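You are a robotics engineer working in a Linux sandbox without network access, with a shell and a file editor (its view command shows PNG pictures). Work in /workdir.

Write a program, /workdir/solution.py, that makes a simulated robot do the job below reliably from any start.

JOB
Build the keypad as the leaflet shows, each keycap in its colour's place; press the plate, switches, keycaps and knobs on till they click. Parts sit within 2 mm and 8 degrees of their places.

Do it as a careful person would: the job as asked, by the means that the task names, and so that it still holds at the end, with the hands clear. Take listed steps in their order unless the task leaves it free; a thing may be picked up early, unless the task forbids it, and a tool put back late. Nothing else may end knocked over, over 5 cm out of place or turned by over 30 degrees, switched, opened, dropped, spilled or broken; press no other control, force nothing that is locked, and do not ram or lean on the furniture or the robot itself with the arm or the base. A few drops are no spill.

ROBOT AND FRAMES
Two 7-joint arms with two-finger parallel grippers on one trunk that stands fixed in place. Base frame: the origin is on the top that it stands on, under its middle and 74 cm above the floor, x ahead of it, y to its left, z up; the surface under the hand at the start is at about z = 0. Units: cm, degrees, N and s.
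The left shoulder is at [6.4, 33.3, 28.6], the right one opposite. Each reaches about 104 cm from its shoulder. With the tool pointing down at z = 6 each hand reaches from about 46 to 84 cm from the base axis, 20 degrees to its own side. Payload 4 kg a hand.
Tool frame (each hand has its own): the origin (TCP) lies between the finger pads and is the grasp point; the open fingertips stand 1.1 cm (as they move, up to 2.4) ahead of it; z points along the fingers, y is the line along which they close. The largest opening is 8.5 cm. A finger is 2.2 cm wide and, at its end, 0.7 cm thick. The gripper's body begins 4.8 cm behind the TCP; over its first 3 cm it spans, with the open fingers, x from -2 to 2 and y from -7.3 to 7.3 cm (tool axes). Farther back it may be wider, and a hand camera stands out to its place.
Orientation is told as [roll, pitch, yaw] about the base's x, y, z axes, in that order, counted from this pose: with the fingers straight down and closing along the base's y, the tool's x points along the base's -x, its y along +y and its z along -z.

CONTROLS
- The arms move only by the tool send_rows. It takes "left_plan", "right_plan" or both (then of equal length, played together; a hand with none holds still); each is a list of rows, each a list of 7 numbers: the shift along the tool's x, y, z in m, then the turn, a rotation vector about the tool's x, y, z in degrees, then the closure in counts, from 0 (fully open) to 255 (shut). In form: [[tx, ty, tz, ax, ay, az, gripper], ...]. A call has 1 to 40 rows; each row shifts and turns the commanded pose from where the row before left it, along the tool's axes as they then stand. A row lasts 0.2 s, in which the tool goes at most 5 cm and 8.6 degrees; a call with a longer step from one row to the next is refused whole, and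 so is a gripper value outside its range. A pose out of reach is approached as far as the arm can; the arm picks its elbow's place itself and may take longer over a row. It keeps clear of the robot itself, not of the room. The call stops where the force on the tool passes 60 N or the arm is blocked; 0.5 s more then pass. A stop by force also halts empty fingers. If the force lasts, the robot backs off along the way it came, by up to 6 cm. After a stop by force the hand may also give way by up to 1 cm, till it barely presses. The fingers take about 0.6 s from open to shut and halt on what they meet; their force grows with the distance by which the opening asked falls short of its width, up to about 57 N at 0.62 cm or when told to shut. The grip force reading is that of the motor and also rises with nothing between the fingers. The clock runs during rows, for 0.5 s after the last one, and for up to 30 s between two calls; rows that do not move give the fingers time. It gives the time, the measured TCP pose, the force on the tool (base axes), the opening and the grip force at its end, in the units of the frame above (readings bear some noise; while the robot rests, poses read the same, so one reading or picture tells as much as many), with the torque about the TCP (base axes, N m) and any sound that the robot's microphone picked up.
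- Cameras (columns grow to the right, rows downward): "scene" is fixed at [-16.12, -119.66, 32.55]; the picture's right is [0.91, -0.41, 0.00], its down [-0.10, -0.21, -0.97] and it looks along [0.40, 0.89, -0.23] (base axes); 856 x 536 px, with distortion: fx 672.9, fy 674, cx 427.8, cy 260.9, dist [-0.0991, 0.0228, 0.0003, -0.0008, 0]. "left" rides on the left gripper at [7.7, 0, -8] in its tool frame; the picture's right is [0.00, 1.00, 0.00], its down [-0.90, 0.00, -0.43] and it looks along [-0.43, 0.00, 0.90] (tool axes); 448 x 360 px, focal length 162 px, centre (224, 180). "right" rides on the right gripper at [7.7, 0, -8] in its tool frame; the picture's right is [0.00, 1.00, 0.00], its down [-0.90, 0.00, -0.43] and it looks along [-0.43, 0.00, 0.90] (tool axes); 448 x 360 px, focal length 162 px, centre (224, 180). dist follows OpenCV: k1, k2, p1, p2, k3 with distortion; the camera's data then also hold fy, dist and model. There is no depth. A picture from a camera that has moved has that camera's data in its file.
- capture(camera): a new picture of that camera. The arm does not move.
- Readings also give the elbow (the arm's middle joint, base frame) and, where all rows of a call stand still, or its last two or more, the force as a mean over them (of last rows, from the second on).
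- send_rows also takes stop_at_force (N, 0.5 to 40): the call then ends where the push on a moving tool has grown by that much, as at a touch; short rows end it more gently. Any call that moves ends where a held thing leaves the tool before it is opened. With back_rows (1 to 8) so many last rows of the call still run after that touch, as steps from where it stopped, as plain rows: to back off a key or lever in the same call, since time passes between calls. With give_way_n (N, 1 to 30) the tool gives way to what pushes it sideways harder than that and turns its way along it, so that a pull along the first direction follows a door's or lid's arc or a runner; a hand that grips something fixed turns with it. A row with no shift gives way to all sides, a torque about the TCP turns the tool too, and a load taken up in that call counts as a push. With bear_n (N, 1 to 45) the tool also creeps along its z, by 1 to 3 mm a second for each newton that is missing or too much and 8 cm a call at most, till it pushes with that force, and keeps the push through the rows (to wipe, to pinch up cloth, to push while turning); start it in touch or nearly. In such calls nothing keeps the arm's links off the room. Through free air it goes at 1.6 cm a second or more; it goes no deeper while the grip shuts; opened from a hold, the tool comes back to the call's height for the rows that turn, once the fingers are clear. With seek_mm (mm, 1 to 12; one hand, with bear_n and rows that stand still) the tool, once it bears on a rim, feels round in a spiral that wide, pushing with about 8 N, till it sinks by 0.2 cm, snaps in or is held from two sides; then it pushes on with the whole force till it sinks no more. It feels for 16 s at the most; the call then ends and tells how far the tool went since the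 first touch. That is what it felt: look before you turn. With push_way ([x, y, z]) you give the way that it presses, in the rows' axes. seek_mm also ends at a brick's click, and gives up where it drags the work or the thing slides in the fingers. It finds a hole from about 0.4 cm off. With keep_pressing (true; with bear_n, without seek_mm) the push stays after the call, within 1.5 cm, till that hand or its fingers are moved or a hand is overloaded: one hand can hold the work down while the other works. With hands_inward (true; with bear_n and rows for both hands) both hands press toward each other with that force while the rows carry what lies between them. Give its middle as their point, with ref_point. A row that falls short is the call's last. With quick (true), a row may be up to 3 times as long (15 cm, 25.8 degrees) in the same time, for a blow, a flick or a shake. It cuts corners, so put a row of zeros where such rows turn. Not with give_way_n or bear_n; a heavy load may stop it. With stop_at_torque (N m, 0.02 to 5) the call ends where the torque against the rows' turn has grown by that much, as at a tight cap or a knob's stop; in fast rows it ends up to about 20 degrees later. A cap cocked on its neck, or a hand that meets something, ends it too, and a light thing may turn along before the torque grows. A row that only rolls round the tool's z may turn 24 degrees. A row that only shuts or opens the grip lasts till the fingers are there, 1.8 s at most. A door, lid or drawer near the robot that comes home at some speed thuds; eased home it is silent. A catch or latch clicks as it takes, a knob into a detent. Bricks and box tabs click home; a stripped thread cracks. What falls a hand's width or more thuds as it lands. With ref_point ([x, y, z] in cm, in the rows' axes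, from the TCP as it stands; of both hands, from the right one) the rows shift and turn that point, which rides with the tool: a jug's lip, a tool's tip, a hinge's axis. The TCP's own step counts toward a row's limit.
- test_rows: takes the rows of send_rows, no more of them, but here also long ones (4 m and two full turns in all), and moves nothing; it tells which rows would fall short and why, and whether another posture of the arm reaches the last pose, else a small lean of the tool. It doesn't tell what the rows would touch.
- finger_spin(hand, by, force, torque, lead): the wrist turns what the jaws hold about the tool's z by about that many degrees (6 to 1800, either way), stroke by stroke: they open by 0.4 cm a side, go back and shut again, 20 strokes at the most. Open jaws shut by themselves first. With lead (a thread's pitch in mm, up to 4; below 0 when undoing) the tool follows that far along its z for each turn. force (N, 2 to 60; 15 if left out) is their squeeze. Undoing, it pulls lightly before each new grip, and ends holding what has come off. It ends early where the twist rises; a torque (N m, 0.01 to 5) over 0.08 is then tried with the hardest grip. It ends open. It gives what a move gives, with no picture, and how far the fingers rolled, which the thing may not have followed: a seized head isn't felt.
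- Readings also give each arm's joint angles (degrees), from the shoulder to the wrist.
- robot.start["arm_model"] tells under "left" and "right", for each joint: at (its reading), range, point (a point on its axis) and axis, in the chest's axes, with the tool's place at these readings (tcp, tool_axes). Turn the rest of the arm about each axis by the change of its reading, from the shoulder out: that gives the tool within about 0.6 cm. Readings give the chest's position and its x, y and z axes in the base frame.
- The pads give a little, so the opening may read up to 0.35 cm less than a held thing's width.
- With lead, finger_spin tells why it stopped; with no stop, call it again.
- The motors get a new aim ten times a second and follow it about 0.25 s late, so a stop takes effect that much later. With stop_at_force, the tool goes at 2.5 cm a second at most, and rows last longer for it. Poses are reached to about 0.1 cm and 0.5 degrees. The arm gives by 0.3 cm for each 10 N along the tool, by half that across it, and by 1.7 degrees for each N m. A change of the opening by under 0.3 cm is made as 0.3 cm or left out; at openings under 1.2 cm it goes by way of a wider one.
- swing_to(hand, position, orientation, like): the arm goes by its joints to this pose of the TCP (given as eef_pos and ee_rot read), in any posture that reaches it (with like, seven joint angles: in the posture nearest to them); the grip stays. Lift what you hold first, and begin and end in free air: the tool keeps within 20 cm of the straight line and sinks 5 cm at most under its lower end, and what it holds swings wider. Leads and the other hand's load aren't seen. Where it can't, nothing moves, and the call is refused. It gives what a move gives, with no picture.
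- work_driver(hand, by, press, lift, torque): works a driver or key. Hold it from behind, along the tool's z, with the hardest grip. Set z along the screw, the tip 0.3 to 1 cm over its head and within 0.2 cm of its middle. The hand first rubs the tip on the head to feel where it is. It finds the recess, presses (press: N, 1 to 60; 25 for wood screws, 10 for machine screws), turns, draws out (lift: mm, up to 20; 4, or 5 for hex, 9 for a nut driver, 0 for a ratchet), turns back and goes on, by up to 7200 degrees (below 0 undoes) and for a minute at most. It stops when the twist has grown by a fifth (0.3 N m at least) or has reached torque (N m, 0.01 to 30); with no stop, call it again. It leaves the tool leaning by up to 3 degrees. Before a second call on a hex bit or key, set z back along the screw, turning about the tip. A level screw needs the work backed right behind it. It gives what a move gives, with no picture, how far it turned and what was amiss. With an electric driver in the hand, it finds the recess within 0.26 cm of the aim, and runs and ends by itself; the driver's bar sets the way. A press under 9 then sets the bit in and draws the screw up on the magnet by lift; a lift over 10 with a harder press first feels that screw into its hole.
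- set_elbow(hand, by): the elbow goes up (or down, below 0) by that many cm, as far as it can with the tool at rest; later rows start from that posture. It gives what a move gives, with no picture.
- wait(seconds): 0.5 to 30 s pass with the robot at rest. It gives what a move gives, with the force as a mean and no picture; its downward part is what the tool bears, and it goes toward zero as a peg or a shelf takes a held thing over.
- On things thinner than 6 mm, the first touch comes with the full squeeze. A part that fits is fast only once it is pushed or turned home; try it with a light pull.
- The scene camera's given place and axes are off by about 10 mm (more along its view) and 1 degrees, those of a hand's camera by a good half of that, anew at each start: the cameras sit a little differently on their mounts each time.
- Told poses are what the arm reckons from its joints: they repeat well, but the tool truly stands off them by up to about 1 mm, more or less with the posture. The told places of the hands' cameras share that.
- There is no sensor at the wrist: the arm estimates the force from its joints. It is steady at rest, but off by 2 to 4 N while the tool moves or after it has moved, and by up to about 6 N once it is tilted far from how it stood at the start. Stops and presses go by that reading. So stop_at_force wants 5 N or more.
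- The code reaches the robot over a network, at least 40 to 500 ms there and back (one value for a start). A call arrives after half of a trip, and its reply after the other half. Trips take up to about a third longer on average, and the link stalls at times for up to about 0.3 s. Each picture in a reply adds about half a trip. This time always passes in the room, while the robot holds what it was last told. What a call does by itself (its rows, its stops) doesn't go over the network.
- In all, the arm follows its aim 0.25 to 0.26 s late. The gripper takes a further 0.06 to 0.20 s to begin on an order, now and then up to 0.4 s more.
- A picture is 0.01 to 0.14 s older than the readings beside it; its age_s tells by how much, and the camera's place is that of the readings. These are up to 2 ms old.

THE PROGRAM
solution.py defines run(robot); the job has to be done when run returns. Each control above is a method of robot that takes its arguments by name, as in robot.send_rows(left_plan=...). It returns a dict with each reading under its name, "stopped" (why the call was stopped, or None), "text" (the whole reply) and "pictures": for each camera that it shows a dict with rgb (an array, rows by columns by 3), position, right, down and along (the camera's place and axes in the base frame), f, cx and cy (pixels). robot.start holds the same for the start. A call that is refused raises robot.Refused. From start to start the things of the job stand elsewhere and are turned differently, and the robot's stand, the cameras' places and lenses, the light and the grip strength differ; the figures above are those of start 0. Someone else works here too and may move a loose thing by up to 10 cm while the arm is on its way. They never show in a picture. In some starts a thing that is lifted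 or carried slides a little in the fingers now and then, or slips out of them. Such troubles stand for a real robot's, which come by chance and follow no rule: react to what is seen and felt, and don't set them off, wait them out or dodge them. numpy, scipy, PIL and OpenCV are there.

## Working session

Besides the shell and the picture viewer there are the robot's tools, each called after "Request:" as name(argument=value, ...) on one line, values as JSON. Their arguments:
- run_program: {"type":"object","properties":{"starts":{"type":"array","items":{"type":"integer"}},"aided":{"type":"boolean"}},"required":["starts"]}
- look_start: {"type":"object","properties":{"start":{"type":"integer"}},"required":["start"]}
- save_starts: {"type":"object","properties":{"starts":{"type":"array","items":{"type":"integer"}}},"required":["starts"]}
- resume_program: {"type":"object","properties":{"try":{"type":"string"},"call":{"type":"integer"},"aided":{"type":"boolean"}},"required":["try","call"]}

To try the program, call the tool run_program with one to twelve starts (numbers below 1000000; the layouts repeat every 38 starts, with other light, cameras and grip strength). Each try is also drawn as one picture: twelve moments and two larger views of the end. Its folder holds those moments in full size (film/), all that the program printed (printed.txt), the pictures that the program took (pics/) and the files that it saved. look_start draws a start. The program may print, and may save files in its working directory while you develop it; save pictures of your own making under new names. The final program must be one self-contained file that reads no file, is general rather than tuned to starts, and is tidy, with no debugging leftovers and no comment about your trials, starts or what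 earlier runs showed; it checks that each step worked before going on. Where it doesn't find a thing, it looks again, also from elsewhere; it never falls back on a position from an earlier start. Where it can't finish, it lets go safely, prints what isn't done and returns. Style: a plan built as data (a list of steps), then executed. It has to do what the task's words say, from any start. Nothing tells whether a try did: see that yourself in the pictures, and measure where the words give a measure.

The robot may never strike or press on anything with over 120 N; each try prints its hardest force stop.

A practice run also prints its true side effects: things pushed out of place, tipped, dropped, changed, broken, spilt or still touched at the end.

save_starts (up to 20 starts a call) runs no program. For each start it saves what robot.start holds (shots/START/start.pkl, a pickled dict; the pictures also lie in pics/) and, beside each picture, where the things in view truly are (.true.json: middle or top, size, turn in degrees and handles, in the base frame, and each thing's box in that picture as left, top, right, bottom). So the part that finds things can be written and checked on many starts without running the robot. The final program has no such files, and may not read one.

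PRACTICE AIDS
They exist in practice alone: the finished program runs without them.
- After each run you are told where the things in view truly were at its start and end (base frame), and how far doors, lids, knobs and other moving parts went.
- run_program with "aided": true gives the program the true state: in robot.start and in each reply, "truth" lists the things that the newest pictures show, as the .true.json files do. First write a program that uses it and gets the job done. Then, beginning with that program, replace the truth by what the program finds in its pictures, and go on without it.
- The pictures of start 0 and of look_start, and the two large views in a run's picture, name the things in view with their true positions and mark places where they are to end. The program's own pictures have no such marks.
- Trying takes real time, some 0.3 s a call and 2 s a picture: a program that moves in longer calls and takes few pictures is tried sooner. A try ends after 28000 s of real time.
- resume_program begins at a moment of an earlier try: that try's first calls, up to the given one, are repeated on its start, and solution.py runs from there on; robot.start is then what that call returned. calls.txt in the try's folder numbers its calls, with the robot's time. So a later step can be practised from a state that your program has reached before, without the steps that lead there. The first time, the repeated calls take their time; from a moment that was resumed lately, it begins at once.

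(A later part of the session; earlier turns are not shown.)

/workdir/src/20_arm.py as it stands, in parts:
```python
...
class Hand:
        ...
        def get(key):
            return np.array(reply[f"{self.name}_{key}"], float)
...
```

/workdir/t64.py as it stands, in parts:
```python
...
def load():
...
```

Request:
run_program(starts=[107,108,110,111,112,113,114,115,116,117,118,119], aided=false)

```text
start 107: the program ran to its end; ended at 1413 s after 694 calls; force stops 0; side effects: none; picture: runs/040_start107/film.png
truly, at the start (base frame, cm): keypad circuit board middle [31.3, -30.4, 3.5], turned -90.0 degrees; switch plate middle [31.3, -55.6, 2.5], turned -90.0 degrees; key switch middle [14.0, -16.9, 0.7], turned 78.0 degrees; key switch middle [17.0, -40.6, 1.9], turned -27.0 degrees; key switch middle [37.2, -13.5, 0.7], turned -167.0 degrees; key switch middle [32.6, -7.8, 0.9], turned 82.0 degrees; key switch middle [17.1, -29.2, 1.9], turned -154.0 degrees; key switch middle [16.6, -13.2, 1.9], turned -155.0 degrees; square keycap middle [15.3, -76.9, 0.6], turned -170.0 degrees; square keycap middle [26.5, -41.7, 1.6], turned 93.0 degrees; square keycap middle [20.0, -63.3, 1.6], turned 6.0 degrees; square keycap middle [21.2, -56.4, 1.6], turned -146.0 degrees; square keycap middle [28.7, -32.5, 1.6], turned 157.0 degrees; square keycap middle [35.0, -78.4, 0.6], turned 98.0 degrees; encoder knob middle [21.0, -27.2, 1.9], turned 38.0 degrees; encoder knob middle [32.9, -74.2, 1.9], turned -40.0 degrees
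truly, at the end (base frame, cm): keypad circuit board middle [21.7, -43.0, 3.5], turned -90.0 degrees; switch plate middle [21.6, -43.0, 2.6], turned -90.0 degrees; key switch middle [21.6, -48.2, 3.0], turned -180.0 degrees; key switch middle [21.6, -44.0, 3.0], turned 0.0 degrees; key switch middle [21.6, -46.1, 3.0], turned 90.0 degrees; key switch middle [21.6, -41.9, 3.0], turned -90.0 degrees; key switch middle [21.6, -39.8, 3.0], turned 0.0 degrees; square keycap middle [21.6, -37.7, 4.1], turned -90.0 degrees; square keycap middle [21.6, -39.8, 4.1], turned 0.0 degrees; square keycap middle [21.6, -41.9, 4.1], turned 90.0 degrees; square keycap middle [21.6, -44.0, 4.1], turned -89.0 degrees; square keycap middle [21.6, -46.1, 4.1], turned 91.0 degrees; square keycap middle [21.6, -48.2, 4.1], turned -90.0 degrees; encoder knob middle [21.7, -34.8, 4.4], turned 17.0 degrees; encoder knob middle [21.7, -51.2, 4.4], turned 34.0 degrees; address label middle [19.8, -85.5, 7.5], turned -90.0 degrees
the keypad is built

start 108: the program ran to its end; ended at 1826 s after 813 calls; force stops 0; side effects: none; picture: runs/040_start108/film.png
truly, at the start (base frame, cm): keypad circuit board middle [31.3, -30.4, 3.5], turned -90.0 degrees; switch plate middle [31.3, -55.6, 2.5], turned -90.0 degrees; key switch middle [13.9, -25.4, 0.7], turned 173.0 degrees; key switch middle [13.7, -40.5, 0.7], turned -84.0 degrees; key switch middle [21.7, -16.5, 1.9], turned 100.0 degrees; key switch middle [27.6, -13.5, 1.9], turned -71.0 degrees; key switch middle [27.5, -9.8, 0.8], turned -96.0 degrees; key switch middle [16.6, -50.6, 1.9], turned -16.0 degrees; square keycap middle [26.3, -38.3, 1.6], turned -90.0 degrees; square keycap middle [21.2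, -57.2, 1.6], turned 158.0 degrees; square keycap middle [18.7, -74.4, 1.6], turned 53.0 degrees; square keycap middle [34.1, -76.6, 0.6], turned -59.0 degrees; square keycap middle [22.8, -62.5, 1.6], turned -31.0 degrees; square keycap middle [26.5, -72.4, 1.6], turned -53.0 degrees; encoder knob middle [34.1, -12.7, 1.9], turned 75.0 degrees; encoder knob middle [26.4, -48.2, 1.9], turned -92.0 degrees
truly, at the end (base frame, cm): keypad circuit board middle [21.6, -43.1, 3.5], turned -90.0 degrees; switch plate middle [21.6, -43.1, 2.6], turned -90.0 degrees; key switch middle [21.6, -46.2, 3.0], turned 90.0 degrees; key switch middle [21.6, -48.3, 3.0], turned -180.0 degrees; key switch middle [21.6, -39.9, 3.0], turned 90.0 degrees; key switch middle [21.6, -37.8, 3.0], turned 0.0 degrees; key switch middle [21.6, -44.1, 3.0], turned 0.0 degrees; key switch middle [21.6, -42.0, 3.0], turned 0.0 degrees; square keycap middle [21.6, -37.8, 4.1], turned 178.0 degrees; square keycap middle [21.6, -39.9, 4.1], turned -180.0 degrees; square keycap middle [21.6, -42.0, 4.1], turned 180.0 degrees; square keycap middle [21.6, -44.1, 4.1], turned 91.0 degrees; square keycap middle [21.6, -46.2, 4.1], turned 1.0 degrees; square keycap middle [21.6, -48.3, 4.1], turned 0.0 degrees; encoder knob middle [21.6, -34.9, 4.4], turned 107.0 degrees; encoder knob middle [21.6, -51.3, 4.4], turned -169.0 degrees
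the keypad is built

start 110: the program ran to its end; ended at 2091 s after 959 calls; force stops 0; side effects: none; picture: runs/040_start110/film.png
truly, at the start (base frame, cm): keypad circuit board middle [31.3, -30.4, 3.5], turned -90.0 degrees; switch plate middle [31.3, -55.6, 2.5], turned -90.0 degrees; key switch middle [13.4, -16.7, 0.7], turned -75.0 degrees; key switch middle [20.8, -6.9, 0.7], turned 135.0 degrees; key switch middle [29.1, -9.1, 0.9], turned -70.0 degrees; key switch middle [17.8, -9.9, 0.8], turned 72.0 degrees; key switch middle [33.7, -11.8, 1.9], turned -167.0 degrees; key switch middle [26.8, -18.9, 1.7], turned 97.0 degrees; square keycap middle [26.7, -73.9, 1.6], turned 112.0 degrees; square keycap middle [15.2, -45.3, 1.1], turned 110.0 degrees; square keycap middle [25.8, -58.0, 1.6], turned 151.0 degrees; square keycap middle [28.4, -36.8, 1.6], turned -81.0 degrees; encoder knob middle [14.5, -24.3, 1.0], turned -90.0 degrees; encoder knob middle [36.7, -72.8, 1.0], turned 91.0 degrees; keypad leaflet middle [45.8, -43.8, 13.3], turned -89.0 degrees; badge tin middle [27.0, -3.0, 0.9], turned -100.0 degrees
truly, at the end (base frame, cm): keypad circuit board middle [21.7, -43.0, 3.5], turned -90.0 degrees; switch plate middle [21.7, -43.0, 2.6], turned -90.0 degrees; key switch middle [21.7, -37.8, 3.0], turned 90.0 degrees; square keycap middle [21.7, -37.8, 4.1], turned 0.0 degrees; square keycap middle [21.7, -39.9, 4.1], turned 0.0 degrees; square keycap middle [21.7, -42.0, 4.1], turned -179.0 degrees; square keycap middle [21.7, -44.1, 4.1], turned 1.0 degrees; square keycap middle [21.7, -46.2, 4.1], turned -179.0 degrees; square keycap middle [21.7, -48.3, 4.1], turned 0.0 degrees; encoder knob middle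 [21.7, -34.8, 4.4], turned -167.0 degrees; encoder knob middle [21.8, -51.2, 4.4], turned 55.0 degrees; address label middle [19.8, -85.5, 7.5], turned -90.0 degrees; label feeder middle [24.6, -85.5, 3.8], turned -90.0 degrees; badge tin middle [27.0, -3.0, 0.9], turned -100.0 degrees; dice pack middle [19.0, -3.0, 0.9], turned -86.0 degrees; keypad case middle [21.7, -43.0, 1.9], turned -90.0 degrees
red keycap at +1.1: the keycap isn't where it should be
the keypad is built

start 111: the program ran to its end; ended at 1723 s after 682 calls; force stops 0; side effects: none; picture: runs/040_start111/film.png
truly, at the start (base frame, cm): keypad circuit board middle [31.3, -30.4, 3.5], turned -90.0 degrees; switch plate middle [31.3, -55.6, 2.5], turned -90.0 degrees; key switch middle [21.7, -20.2, 1.7], turned 91.0 degrees; key switch middle [29.6, -8.4, 0.9], turned -39.0 degrees; key switch middle [24.3, -56.1, 1.9], turned -174.0 degrees; key switch middle [20.3, -12.7, 1.9], turned 166.0 degrees; key switch middle [25.8, -29.4, 1.9], turned -70.0 degrees; key switch middle [14.6, -13.4, 0.8], turned 31.0 degrees; square keycap middle [26.7, -38.0, 1.6], turned -165.0 degrees; square keycap middle [22.5, -60.2, 1.6], turned -116.0 degrees; square keycap middle [16.2, -44.9, 1.6], turned -52.0 degrees; square keycap middle [26.1, -66.2, 1.6], turned 157.0 degrees; square keycap middle [16.4, -40.7, 1.6], turned 154.0 degrees; square keycap middle [22.4, -72.9, 1.6], turned -128.0 degrees; encoder knob middle [35.4, -9.8, 1.0], turned 153.0 degrees; encoder knob middle [28.4, -76.2, 1.0], turned -179.0 degrees
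truly, at the end (base frame, cm): keypad circuit board middle [21.7, -43.0, 3.5], turned -90.0 degrees; switch plate middle [21.7, -43.0, 2.6], turned -90.0 degrees; key switch middle [21.7, -48.2, 3.0], turned -180.0 degrees; key switch middle [21.7, -46.1, 3.0], turned -180.0 degrees; key switch middle [21.7, -44.0, 3.0], turned 0.0 degrees; key switch middle [21.7, -41.9, 3.0], turned 90.0 degrees; square keycap middle [21.7, -37.7, 4.1], turned -179.0 degrees; square keycap middle [21.7, -39.8, 4.1], turned -90.0 degrees; square keycap middle [21.7, -41.9, 4.1], turned 0.0 degrees; square keycap middle [21.7, -44.0, 4.1], turned 89.0 degrees; square keycap middle [21.7, -46.1, 4.1], turned 91.0 degrees; square keycap middle [21.7, -48.2, 4.1], turned 90.0 degrees; encoder knob middle [21.7, -34.8, 4.4], turned -82.0 degrees; encoder knob middle [21.7, -51.2, 4.4], turned 20.0 degrees; address label middle [19.8, -85.5, 7.5], turned -90.0 degrees; label feeder middle [24.6, -85.5, 3.8], turned -90.0 degrees
the keypad is built

start 112: the program ran to its end; ended at 1867 s after 816 calls; force stops 0; side effects: none; picture: runs/040_start112/film.png
truly, at the start (base frame, cm): keypad circuit board middle [31.3, -30.4, 3.5], turned -90.0 degrees; switch plate middle [31.3, -55.6, 2.5], turned -90.0 degrees; key switch middle [24.8, -29.5, 1.9], turned -56.0 degrees; key switch middle [13.9, -16.3, 0.7], turned 78.0 degrees; key switch middle [26.6, -48.2, 1.9], turned -25.0 degrees; key switch middle [29.5, -17.0, 1.9], turned -15.0 degrees; key switch middle [24.1, -12.3, 1.8], turned 179.0 degrees; key switch middle [20.8, -26.9, 1.8], turned -161.0 degrees; square keycap middle [36.7, -72.5, 0.9], turned 176.0 degrees; square keycap middle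 [30.4, -33.7, 1.6], turned 47.0 degrees; square keycap middle [27.5, -73.1, 1.6], turned -78.0 degrees; square keycap middle [16.6, -51.5, 1.6], turned 66.0 degrees; square keycap middle [27.7, -60.0, 1.6], turned -33.0 degrees; square keycap middle [18.7, -60.7, 1.6], turned -145.0 degrees; encoder knob middle [28.2, -9.2, 0.9], turned -115.0 degrees; encoder knob middle [33.7, -77.0, 0.9], turned 67.0 degrees
truly, at the end (base frame, cm): keypad circuit board middle [21.7, -43.1, 3.5], turned -90.0 degrees; switch plate middle [21.7, -43.1, 2.6], turned -90.0 degrees; key switch middle [21.7, -42.1, 3.0], turned 0.0 degrees; key switch middle [21.7, -48.4, 3.0], turned 0.0 degrees; key switch middle [21.7, -44.2, 3.0], turned -89.0 degrees; key switch middle [21.7, -37.9, 3.0], turned 0.0 degrees; key switch middle [21.7, -46.3, 3.0], turned 90.0 degrees; key switch middle [21.7, -40.0, 3.0], turned 90.0 degrees; square keycap middle [21.7, -37.9, 4.1], turned 90.0 degrees; square keycap middle [21.7, -40.0, 4.1], turned 90.0 degrees; square keycap middle [21.7, -42.1, 4.1], turned 90.0 degrees; square keycap middle [21.7, -44.2, 4.1], turned 0.0 degrees; square keycap middle [21.7, -46.3, 4.1], turned -90.0 degrees; square keycap middle [21.7, -48.4, 4.1], turned -180.0 degrees; encoder knob middle [21.7, -34.9, 4.4], turned -102.0 degrees; encoder knob middle [21.7, -51.3, 4.4], turned -96.0 degrees
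purple keycap at -3.2: the fingers meet something by the keycap
the keypad is built

start 113: the program ran to its end; ended at 2047 s after 894 calls; force stops 0; side effects: none; picture: runs/040_start113/film.png
truly, at the start (base frame, cm): keypad circuit board middle [31.3, -30.4, 3.5], turned -90.0 degrees; switch plate middle [31.3, -55.6, 2.5], turned -90.0 degrees; key switch middle [25.7, -8.4, 0.9], turned -4.0 degrees; key switch middle [35.4, -10.1, 0.9], turned -10.0 degrees; key switch middle [27.4, -15.0, 1.9], turned -88.0 degrees; key switch middle [22.9, -26.8, 1.8], turned 120.0 degrees; key switch middle [13.5, -44.4, 0.7], turned 179.0 degrees; key switch middle [20.2, -15.0, 1.9], turned 53.0 degrees; square keycap middle [27.8, -54.4, 1.6], turned -64.0 degrees; square keycap middle [32.0, -68.4, 1.6], turned -171.0 degrees; square keycap middle [35.2, -78.3, 0.6], turned -122.0 degrees; square keycap middle [16.6, -73.8, 1.6], turned -125.0 degrees; square keycap middle [17.1, -54.0, 1.6], turned 86.0 degrees; square keycap middle [22.8, -76.6, 0.6], turned 169.0 degrees; encoder knob middle [37.0, -14.1, 1.0], turned 88.0 degrees; encoder knob middle [18.4, -64.4, 1.9], turned 113.0 degrees
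truly, at the end (base frame, cm): keypad circuit board middle [21.6, -43.0, 3.5], turned -90.0 degrees; switch plate middle [21.6, -43.0, 2.6], turned -90.0 degrees; key switch middle [21.6, -46.1, 3.0], turned 90.0 degrees; key switch middle [21.6, -37.7, 3.0], turned -180.0 degrees; key switch middle [21.6, -39.8, 3.0], turned -90.0 degrees; key switch middle [21.6, -44.0, 3.0], turned 180.0 degrees; key switch middle [21.6, -48.2, 3.0], turned 0.0 degrees; key switch middle [21.6, -41.9, 3.0], turned 0.0 degrees; square keycap middle [21.6, -37.7, 4.1], turned 0.0 degrees; square keycap middle [21.6, -39.8, 4.1], turned -90.0 degrees; square keycap middle [21.6, -41.9, 4.1], turned 0.0 degrees; square keycap middle [21.6, -44.0, 4.1], turned 0.0 degrees; square keycap middle [21.6, -46.1, 4.1], turned 0.0 degrees; square keycap middle [21.6, -48.2, 4.1], turned 0.0 degrees; encoder knob middle [21.6, -51.2, 4.4], turned 158.0 degrees; encoder knob middle [21.6, -34.8, 4.4], turned 157.0 degrees
switch at +5.2: it slips out of the fingers
switch at -5.2: the switch isn't where it should be
the keypad is built

start 114: the program ran to its end; ended at 1685 s after 811 calls; force stops 0; side effects: none; picture: runs/040_start114/film.png
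truly, at the start (base frame, cm): keypad circuit board middle [31.3, -30.4, 3.5], turned -90.0 degrees; switch plate middle [31.3, -55.6, 2.5], turned -90.0 degrees; key switch middle [22.6, -8.4, 0.9], turned 20.0 degrees; key switch middle [18.9, -29.4, 1.9], turned -61.0 degrees; key switch middle [33.1, -15.6, 1.9], turned 161.0 degrees; key switch middle [26.3, -18.1, 1.9], turned -70.0 degrees; square keycap middle [16.5, -49.7, 1.6], turned -68.0 degrees; square keycap middle [14.2, -68.0, 0.9], turned 16.0 degrees; square keycap middle [27.2, -66.4, 1.6], turned -36.0 degrees; square keycap middle [28.3, -41.0, 1.6], turned 159.0 degrees; square keycap middle [16.6, -45.6, 1.6], turned 161.0 degrees; square keycap middle [16.7, -73.8, 1.6], turned 13.0 degrees; encoder knob middle [32.2, -9.3, 0.9], turned 77.0 degrees; encoder knob middle [23.9, -76.8, 1.0], turned -179.0 degrees; address label middle [19.8, -85.5, 7.5], turned -90.0 degrees; badge tin middle [27.0, -3.0, 0.9], turned -100.0 degrees
truly, at the end (base frame, cm): keypad circuit board middle [21.8, -42.9, 3.5], turned -90.0 degrees; switch plate middle [21.7, -42.9, 2.6], turned -90.0 degrees; key switch middle [21.7, -37.7, 3.0], turned 90.0 degrees; key switch middle [21.7, -44.0, 3.0], turned -90.0 degrees; key switch middle [21.7, -39.8, 3.0], turned 0.0 degrees; key switch middle [21.8, -46.1, 3.0], turned -90.0 degrees; key switch middle [21.7, -41.9, 3.0], turned 0.0 degrees; key switch middle [21.8, -48.2, 3.0], turned 0.0 degrees; square keycap middle [21.7, -37.7, 4.1], turned -179.0 degrees; square keycap middle [21.7, -39.8, 4.1], turned 0.0 degrees; square keycap middle [21.7, -41.9, 4.1], turned 90.0 degrees; square keycap middle [21.7, -44.0, 4.1], turned 0.0 degrees; square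 keycap middle [21.8, -46.1, 4.1], turned 90.0 degrees; square keycap middle [21.8, -48.2, 4.1], turned 89.0 degrees; encoder knob middle [21.8, -34.7, 4.4], turned 94.0 degrees; encoder knob middle [21.8, -51.1, 4.4], turned -34.0 degrees
yellow keycap at +3.2: the fingers miss the keycap
the keypad is built

start 115: the program ran to its end; ended at 1639 s after 809 calls; force stops 0; side effects: none; picture: runs/040_start115/film.png
truly, at the start (base frame, cm): keypad circuit board middle [31.3, -30.4, 3.5], turned -90.0 degrees; switch plate middle [31.3, -55.6, 2.5], turned -90.0 degrees; key switch middle [26.6, -40.0, 1.9], turned 83.0 degrees; key switch middle [14.3, -35.8, 0.7], turned -132.0 degrees; key switch middle [12.0, -48.8, 0.8], turned -80.0 degrees; key switch middle [29.7, -8.9, 0.7], turned 177.0 degrees; key switch middle [16.6, -33.9, 1.9], turned 6.0 degrees; key switch middle [16.4, -9.7, 0.9], turned -60.0 degrees; square keycap middle [27.8, -48.6, 1.6], turned -93.0 degrees; square keycap middle [23.1, -76.9, 0.6], turned -92.0 degrees; square keycap middle [28.7, -70.0, 1.6], turned 139.0 degrees; square keycap middle [35.2, -78.3, 0.6], turned -117.0 degrees; square keycap middle [13.5, -57.0, 0.6], turned -119.0 degrees; square keycap middle [29.7, -76.8, 0.6], turned -80.0 degrees; encoder knob middle [33.1, -9.9, 1.0], turned -1.0 degrees; encoder knob middle [21.0, -73.5, 1.9], turned -176.0 degrees
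truly, at the end (base frame, cm): keypad circuit board middle [21.7, -43.1, 3.5], turned -90.0 degrees; switch plate middle [21.7, -43.1, 2.6], turned -90.0 degrees; key switch middle [21.7, -42.1, 3.0], turned 90.0 degrees; key switch middle [21.7, -48.4, 3.0], turned -180.0 degrees; key switch middle [21.7, -44.2, 3.0], turned -180.0 degrees; key switch middle [21.7, -46.3, 3.0], turned -180.0 degrees; key switch middle [21.7, -40.0, 3.0], turned 90.0 degrees; key switch middle [21.7, -37.9, 3.0], turned 90.0 degrees; square keycap middle [21.7, -37.9, 4.1], turned 0.0 degrees; square keycap middle [21.7, -40.0, 4.1], turned 0.0 degrees; square keycap middle [21.7, -42.1, 4.1], turned 90.0 degrees; square keycap middle [21.7, -44.2, 4.1], turned 90.0 degrees; square keycap middle [21.7, -46.3, 4.1], turned -89.0 degrees; square keycap middle [21.7, -48.4, 4.1], turned 90.0 degrees; encoder knob middle [21.7, -51.3, 4.4], turned 77.0 degrees; encoder knob middle [21.7, -34.9, 4.4], turned -54.0 degrees
the keypad is built

start 116: the program ran to its end; ended at 2153 s after 990 calls; force stops 0; side effects: none; picture: runs/040_start116/film.png
truly, at the start (base frame, cm): keypad circuit board middle [31.3, -30.4, 3.5], turned -90.0 degrees; switch plate middle [31.3, -55.6, 2.5], turned -90.0 degrees; key switch middle [18.3, -9.4, 0.7], turned -78.0 degrees; key switch middle [17.8, -15.2, 1.9], turned -129.0 degrees; key switch middle [23.0, -17.1, 1.8], turned 164.0 degrees; key switch middle [34.6, -14.5, 1.9], turned -144.0 degrees; key switch middle [38.0, -21.2, 0.8], turned 19.0 degrees; key switch middle [15.1, -31.8, 0.7], turned 124.0 degrees; square keycap middle [28.2, -40.1, 1.6], turned 89.0 degrees; square keycap middle [28.0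, -65.6, 1.6], turned -174.0 degrees; square keycap middle [31.9, -77.5, 0.6], turned 91.0 degrees; square keycap middle [16.7, -47.4, 1.6], turned 122.0 degrees; square keycap middle [27.1, -57.8, 1.6], turned 159.0 degrees; square keycap middle [16.4, -68.9, 1.6], turned -109.0 degrees; encoder knob middle [25.3, -11.5, 1.9], turned 35.0 degrees; encoder knob middle [15.0, -53.0, 1.0], turned 91.0 degrees
truly, at the end (base frame, cm): keypad circuit board middle [21.6, -43.0, 3.5], turned -90.0 degrees; switch plate middle [21.6, -43.1, 2.6], turned -90.0 degrees; key switch middle [21.6, -44.1, 3.0], turned 90.0 degrees; key switch middle [21.6, -39.9, 3.0], turned -90.0 degrees; key switch middle [21.6, -42.0, 3.0], turned -90.0 degrees; key switch middle [21.6, -37.8, 3.0], turned -90.0 degrees; key switch middle [21.6, -48.3, 3.0], turned -90.0 degrees; key switch middle [21.6, -46.2, 3.0], turned -90.0 degrees; square keycap middle [21.6, -37.8, 4.1], turned 90.0 degrees; square keycap middle [21.6, -39.9, 4.1], turned -1.0 degrees; square keycap middle [21.6, -42.0, 4.1], turned 180.0 degrees; square keycap middle [21.6, -44.1, 4.1], turned 1.0 degrees; square keycap middle [21.6, -46.2, 4.1], turned 1.0 degrees; square keycap middle [21.6, -48.3, 4.1], turned 180.0 degrees; encoder knob middle [21.6, -34.8, 4.4], turned 38.0 degrees; encoder knob middle [21.7, -51.2, 4.4], turned -173.0 degrees
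plate: it slips out of the fingers
switch at -5.2: the switch isn't where it should be
green keycap at +5.2: the keycap doesn't go in
red keycap at +1.1: it slips out of the fingers
the keypad is built

start 117: the program ran to its end; ended at 1455 s after 705 calls; force stops 0; side effects: none; picture: runs/040_start117/film.png
truly, at the start (base frame, cm): keypad circuit board middle [31.3, -30.4, 3.5], turned -90.0 degrees; switch plate middle [31.3, -55.6, 2.5], turned -90.0 degrees; key switch middle [16.6, -26.5, 1.9], turned -96.0 degrees; key switch middle [16.7, -8.1, 0.9], turned 81.0 degrees; key switch middle [37.6, -10.8, 0.7], turned -140.0 degrees; key switch middle [23.0, -9.6, 0.9], turned 158.0 degrees; key switch middle [26.2, -29.0, 1.9], turned -18.0 degrees; key switch middle [17.3, -44.6, 1.9], turned 4.0 degrees; square keycap middle [13.2, -56.0, 0.6], turned -67.0 degrees; square keycap middle [17.0, -48.3, 1.6], turned 111.0 degrees; square keycap middle [23.6, -76.9, 0.6], turned 165.0 degrees; square keycap middle [17.2, -76.0, 1.0], turned 68.0 degrees; square keycap middle [27.3, -45.0, 1.6], turned 171.0 degrees; square keycap middle [28.6, -40.5, 1.6], turned -85.0 degrees; encoder knob middle [20.8, -24.2, 1.9], turned 59.0 degrees; encoder knob middle [20.6, -63.5, 1.9], turned 153.0 degrees
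truly, at the end (base frame, cm): keypad circuit board middle [21.7, -43.1, 3.5], turned -90.0 degrees; switch plate middle [21.7, -43.1, 2.6], turned -90.0 degrees; key switch middle [21.7, -42.1, 3.0], turned 0.0 degrees; key switch middle [21.7, -37.9, 3.0], turned -90.0 degrees; key switch middle [21.7, -48.4, 3.0], turned 0.0 degrees; key switch middle [21.7, -40.0, 3.0], turned 0.0 degrees; key switch middle [21.7, -44.2, 3.0], turned 90.0 degrees; key switch middle [21.7, -46.3, 3.0], turned -90.0 degrees; square keycap middle [21.7, -37.9, 4.1], turned 0.0 degrees; square keycap middle [21.7, -40.0, 4.1], turned 0.0 degrees; square keycap middle [21.7, -42.1, 4.1], turned -1.0 degrees; square keycap middle [21.7, -44.2, 4.1], turned 90.0 degrees; square keycap middle [21.7, -46.3, 4.1], turned 180.0 degrees; square keycap middle [21.7, -48.4, 4.1], turned -90.0 degrees; encoder knob middle [21.7, -34.9, 4.4], turned 17.0 degrees; encoder knob middle [21.7, -51.3, 4.4], turned -124.0 degrees
the keypad is built

start 118: the program ran to its end; ended at 1654 s after 712 calls; force stops 0; side effects: none; picture: runs/040_start118/film.png
truly, at the start (base frame, cm): keypad circuit board middle [31.3, -30.4, 3.5], turned -90.0 degrees; switch plate middle [31.3, -55.6, 2.5], turned -90.0 degrees; key switch middle [21.3, -26.7, 1.9], turned 129.0 degrees; key switch middle [21.1, -8.5, 0.9], turned -163.0 degrees; key switch middle [17.2, -19.9, 1.9], turned -101.0 degrees; key switch middle [30.1, -8.1, 0.9], turned -10.0 degrees; key switch middle [26.4, -40.6, 1.9], turned 125.0 degrees; key switch middle [14.3, -32.8, 0.7], turned 144.0 degrees; square keycap middle [15.2, -47.6, 1.0], turned 1.0 degrees; square keycap middle [27.0, -76.7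, 0.6], turned 130.0 degrees; square keycap middle [15.2, -74.9, 1.0], turned -164.0 degrees; square keycap middle [26.4, -51.0, 1.6], turned 151.0 degrees; square keycap middle [26.3, -34.0, 1.6], turned 75.0 degrees; square keycap middle [24.5, -66.5, 1.6], turned -69.0 degrees; encoder knob middle [34.9, -14.1, 1.9], turned -170.0 degrees; encoder knob middle [20.1, -56.7, 1.9], turned 171.0 degrees
truly, at the end (base frame, cm): keypad circuit board middle [21.7, -43.1, 3.5], turned -90.0 degrees; switch plate middle [21.7, -43.1, 2.6], turned -90.0 degrees; key switch middle [21.7, -39.9, 3.0], turned -90.0 degrees; key switch middle [21.7, -42.0, 3.0], turned 0.0 degrees; key switch middle [21.7, -37.8, 3.0], turned 90.0 degrees; key switch middle [21.7, -46.2, 3.0], turned 0.0 degrees; key switch middle [21.7, -48.3, 3.0], turned 0.0 degrees; square keycap middle [21.7, -37.8, 4.1], turned -89.0 degrees; square keycap middle [21.7, -39.9, 4.1], turned 0.0 degrees; square keycap middle [21.7, -42.0, 4.1], turned 90.0 degrees; square keycap middle [21.7, -44.1, 4.1], turned 89.0 degrees; square keycap middle [21.7, -46.2, 4.1], turned 0.0 degrees; square keycap middle [21.7, -48.3, 4.1], turned -90.0 degrees; encoder knob middle [21.7, -34.9, 4.4], turned -141.0 degrees; encoder knob middle [21.7, -51.3, 4.4], turned -171.0 degrees; address label middle [19.8, -85.5, 7.5], turned -90.0 degrees
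the keypad is built

start 119: the program ran to its end; ended at 1827 s after 798 calls; force stops 0; side effects: none; picture: runs/040_start119/film.png
truly, at the start (base frame, cm): keypad circuit board middle [31.3, -30.4, 3.5], turned -90.0 degrees; switch plate middle [31.3, -55.6, 2.5], turned -90.0 degrees; key switch middle [37.4, -15.0, 0.7], turned -90.0 degrees; key switch middle [28.7, -15.4, 1.9], turned 61.0 degrees; key switch middle [26.3, -22.0, 1.9], turned 72.0 degrees; key switch middle [28.4, -9.3, 0.9], turned -113.0 degrees; key switch middle [26.9, -42.0, 1.9], turned 94.0 degrees; square keycap middle [16.8, -68.3, 1.6], turned -60.0 degrees; square keycap middle [27.1, -77.0, 0.6], turned 147.0 degrees; square keycap middle [18.6, -74.7, 1.6], turned 64.0 degrees; square keycap middle [25.2, -69.8, 1.6], turned -91.0 degrees; square keycap middle [27.2, -54.4, 1.6], turned 71.0 degrees; square keycap middle [27.1, -33.9, 1.6], turned 151.0 degrees; encoder knob middle [14.7, -40.4, 1.2], turned -122.0 degrees; encoder knob middle [33.0, -76.3, 0.9], turned 74.0 degrees; badge tin middle [27.0, -3.0, 0.9], turned -100.0 degrees
truly, at the end (base frame, cm): keypad circuit board middle [21.6, -43.1, 3.5], turned -90.0 degrees; switch plate middle [21.7, -43.1, 2.6], turned -90.0 degrees; key switch middle [21.7, -48.3, 3.0], turned 90.0 degrees; key switch middle [21.6, -39.9, 3.0], turned -90.0 degrees; key switch middle [21.7, -42.0, 3.0], turned 0.0 degrees; key switch middle [21.6, -37.8, 3.0], turned 90.0 degrees; key switch middle [21.7, -44.1, 3.0], turned 90.0 degrees; key switch middle [21.7, -46.2, 3.0], turned 90.0 degrees; square keycap middle [21.6, -37.8, 4.1], turned -90.0 degrees; square keycap middle [21.6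, -39.9, 4.1], turned 1.0 degrees; square keycap middle [21.7, -42.0, 4.1], turned -90.0 degrees; square keycap middle [21.7, -44.1, 4.1], turned -90.0 degrees; square keycap middle [21.7, -46.2, 4.1], turned 0.0 degrees; square keycap middle [21.7, -48.3, 4.1], turned 90.0 degrees; encoder knob middle [21.6, -34.9, 4.4], turned -43.0 degrees; encoder knob middle [21.7, -51.3, 4.4], turned -94.0 degrees
switch at -3.2: the switch isn't where it should be
the keypad is built
```

```bash
cd /workdir; cmp solution.py tmp/final_040.py && echo same; cat endview.py; ./py endview.py 040; ls runs/040_start110 runs/040_start110/film
```

```text
same
"""rectified top view of the keypad and of the leaflet's foot, from the last pictures of each try: endview.py RUN"""
import sys,glob,json,cv2,numpy as np,re
def cam(p):
    d=json.load(open(p[:-3]+'json')); return d
def warp(p,pts):
    d=cam(p); q=pts-np.array(d['position']); z=q@np.array(d['along']); f=d.get('f',d.get('fx'))
    u=f*(q@np.array(d['right']))/z+d['cx']; v=f*(q@np.array(d['down']))/z+d['cy']
    ok=((z>1)&(u>0)&(u<448)&(v>0)&(v<300)).mean()
    return ok,np.linalg.norm(q.mean((0,1))),-(q.mean((0,1))/np.linalg.norm(q.mean((0,1))))[2],u,v
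rows=[]
for D in sorted(glob.glob('runs/%s_start*'%sys.argv[1])):
    st=int(D.split('start')[1]); dy=5*(st%38==33)
    P=sorted(glob.glob(D+'/pics/*.png'),key=lambda p:int(p.split('/')[-1].split('_')[0]))
    x,y=np.meshgrid(np.linspace(24.7,18.7,72),np.linspace(-31+dy,-55+dy,288),indexing='ij'); pts=np.stack([x,y,x*0+4.4],-1)
    best=max(P[-5:],key=lambda p:(lambda w:3*w[0]+w[2]-w[1]/40)(warp(p,pts)))
    w=warp(best,pts); a=cv2.remap(cv2.imread(best),np.float32(w[3]),np.float32(w[4]),cv2.INTER_CUBIC)
    cv2.putText(a,str(st),(2,12),0,.45,(255,255,255),1); rows.append(a)
while len(rows)%4: rows.append(rows[0]*0)
cv2.imwrite('tmp/m.png',np.vstack([np.hstack(rows[i:i+4]) for i in range(0,len(rows),4)]))
runs/040_start110:
calls.txt
film
film.png
pics
printed.txt
solution.py

runs/040_start110/film:
00_0s.png
01_68s.png
02_132s.png
03_259s.png
04_364s.png
05_505s.png
06_694s.png
07_954s.png
08_1250s.png
09_1549s.png
10_1809s.png
11_2091s.png
```

View /workdir/tmp/m.png

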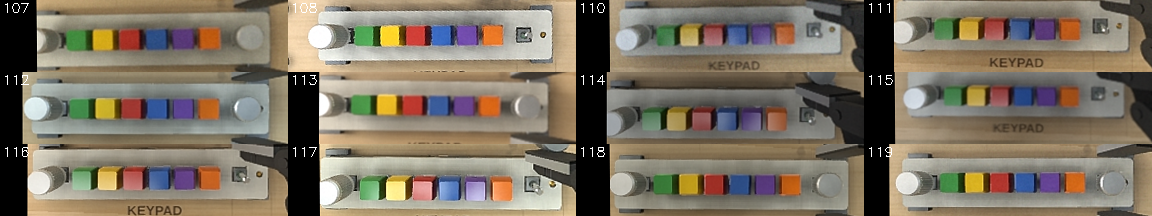

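View /workdir/runs/040_start116/film.png

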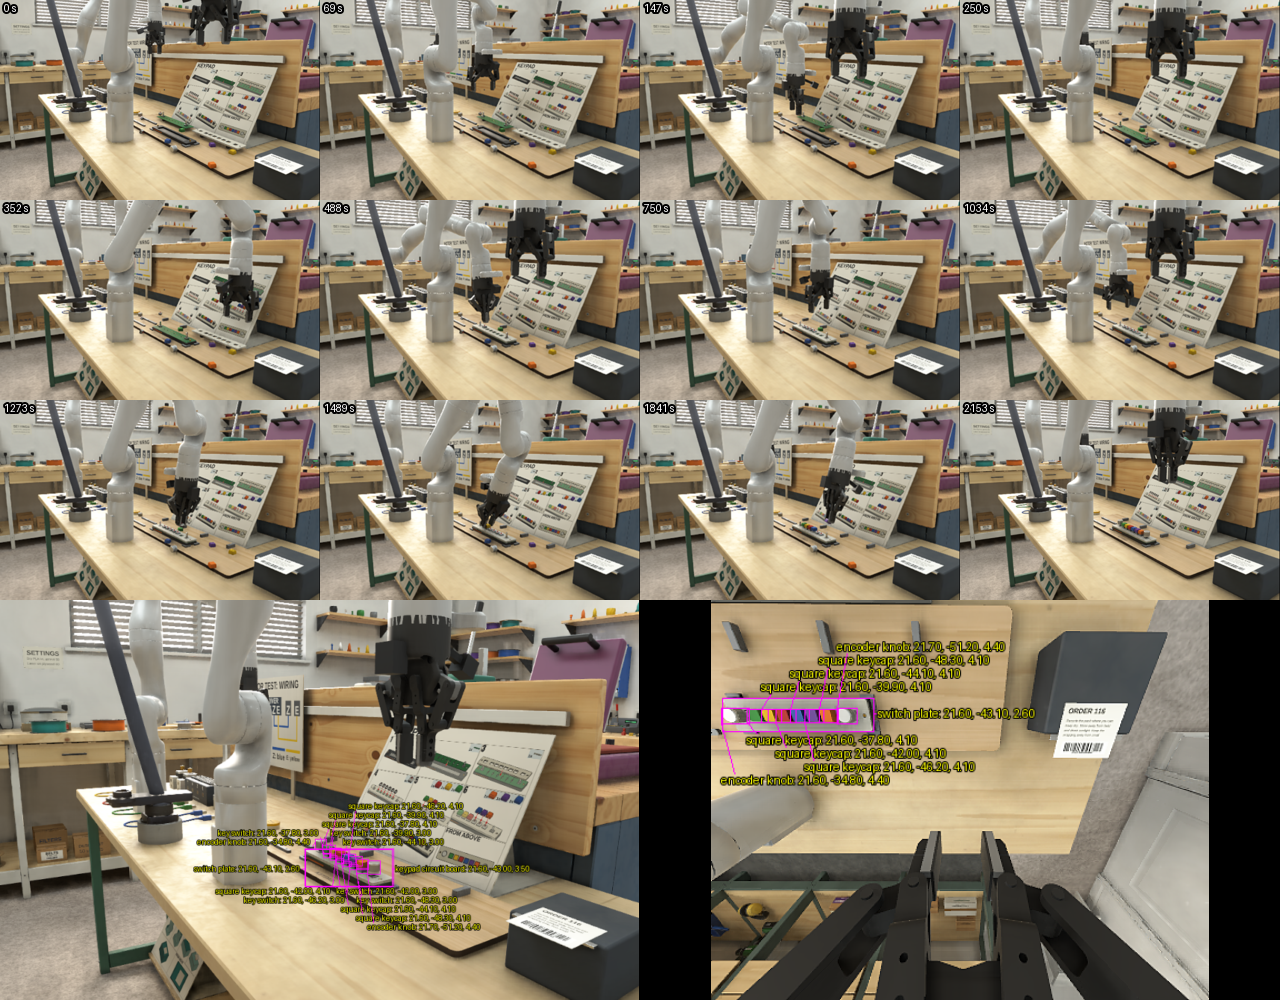

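```bash
cd /workdir; cat > tmp/leaf.py <<'E'
import glob,cv2,numpy as np
rows=[]
for D in sorted(glob.glob('runs/040_start*')):
    im=cv2.imread(sorted(glob.glob(D+'/film/*.png'))[0])
    h,w=im.shape[:2]
    c=im[int(h*.50):int(h*.80),int(w*.60):int(w*.90)]
    c=cv2.resize(c,(400,250),interpolation=cv2.INTER_CUBIC)
    cv2.putText(c,D.split('start')[1],(4,18),0,.6,(0,0,255),2); rows.append(c)
cv2.imwrite('tmp/leaf.png',np.vstack([np.hstack(rows[i:i+4]) for i in range(0,12,4)]))
E
./py tmp/leaf.py; grep -n -i "debug\|trial\|earlier run\|todo\|start [0-9]\|run 0\|imwrite\|savez\|truth" solution.py; grep -n "print(" solution.py; cmp solution.py runs/040_start119/solution.py && echo "solution.py is the tried file"
```

```text
2043:                print("on the way to a view:", trouble)
2513:                print(f"{step}: {trouble}")
2545:        print(trouble)
2548:        print("not done: " + ", ".join(map(str, builder.steps)) if builder.steps else "the keypad is built")
solution.py is the tried file
```

View /workdir/tmp/leaf.png

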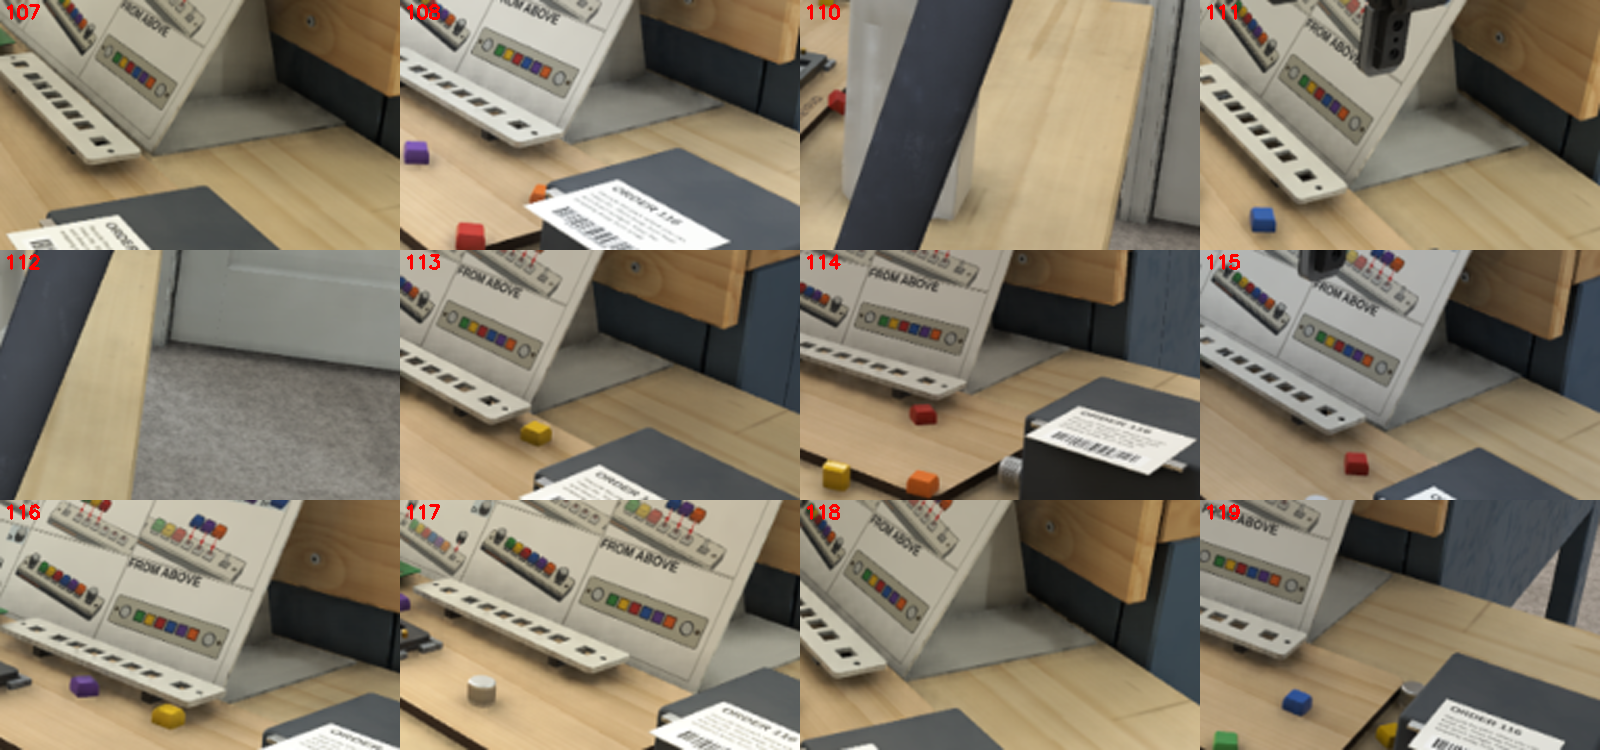

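```bash
cd /workdir; cat > tmp/leaf2.py <<'E'
import glob,cv2,json,numpy as np
out=[]
for st in (110,112):
    best=[]
    for p in glob.glob(f'runs/040_start{st}/pics/*.png'):
        if 'scene' in p: continue
        d=json.load(open(p[:-3]+'json')); q=np.array([39.,-52,5])-np.array(d['position']); z=q@np.array(d['along']); f=d.get('f',d.get('fx'))
        if z<3: continue
        u=f*(q@np.array(d['right']))/z+d['cx']; v=f*(q@np.array(d['down']))/z+d['cy']
        if 70<u<378 and 40<v<260: best.append((np.linalg.norm(q)-15*q[0]/np.linalg.norm(q),p))
    out.append(np.hstack([cv2.putText(cv2.resize(cv2.imread(p),None,fx=1.5,fy=1.5),str(st),(4,22),0,.8,(0,0,255),2) for _,p in sorted(best)[:2]]))
cv2.imwrite('tmp/leaf2.png',np.vstack(out))
E
./py tmp/leaf2.py
```

```text
(no output)
```

View /workdir/tmp/leaf2.png

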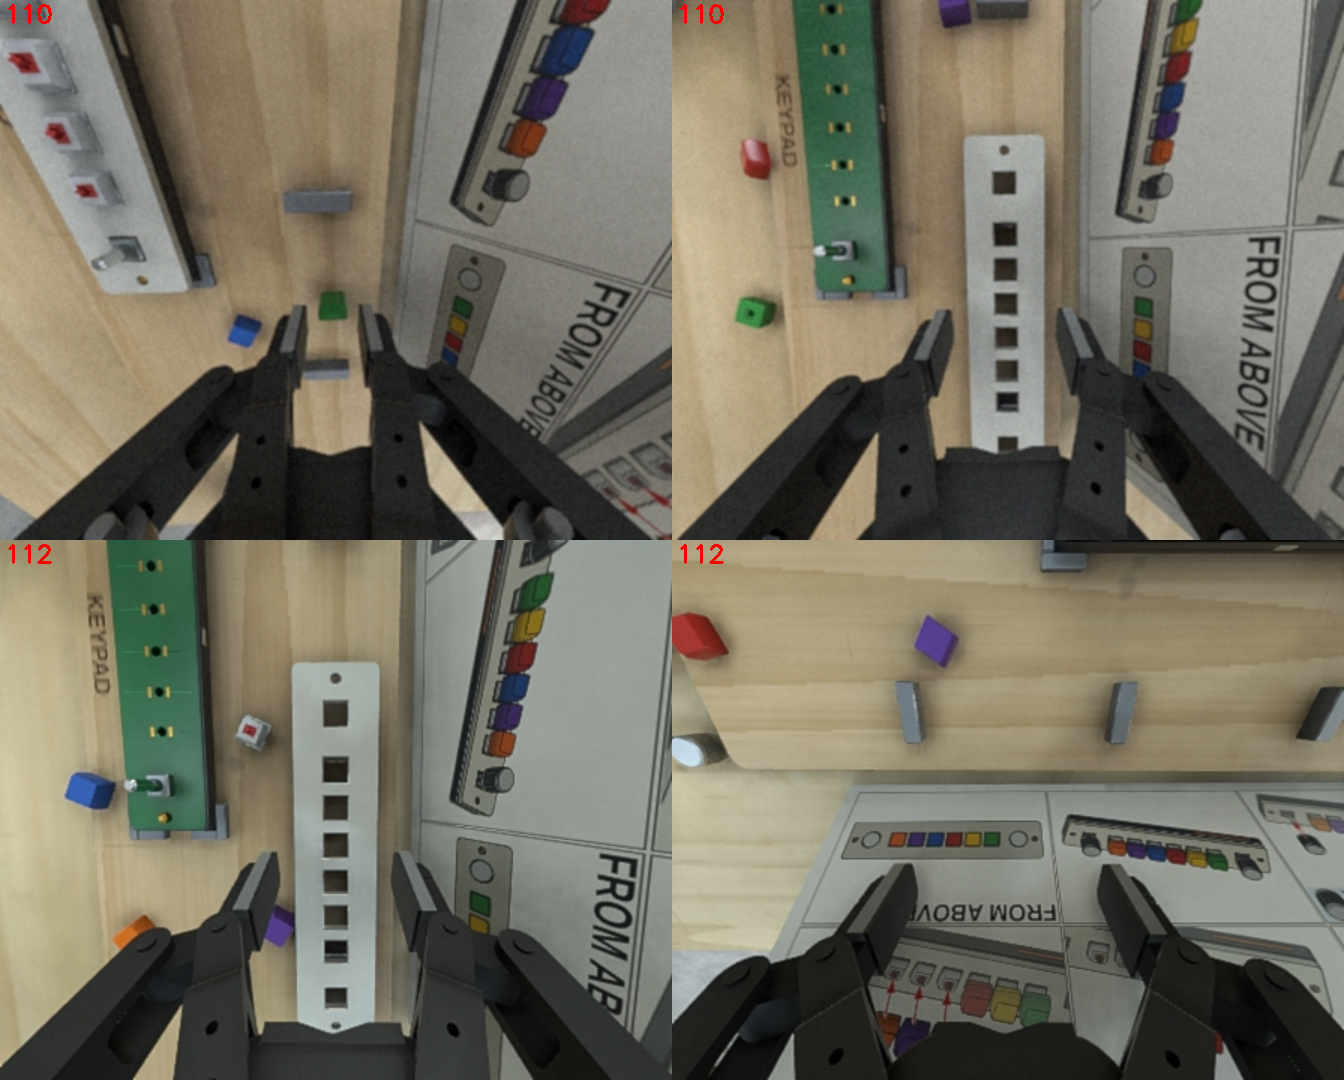

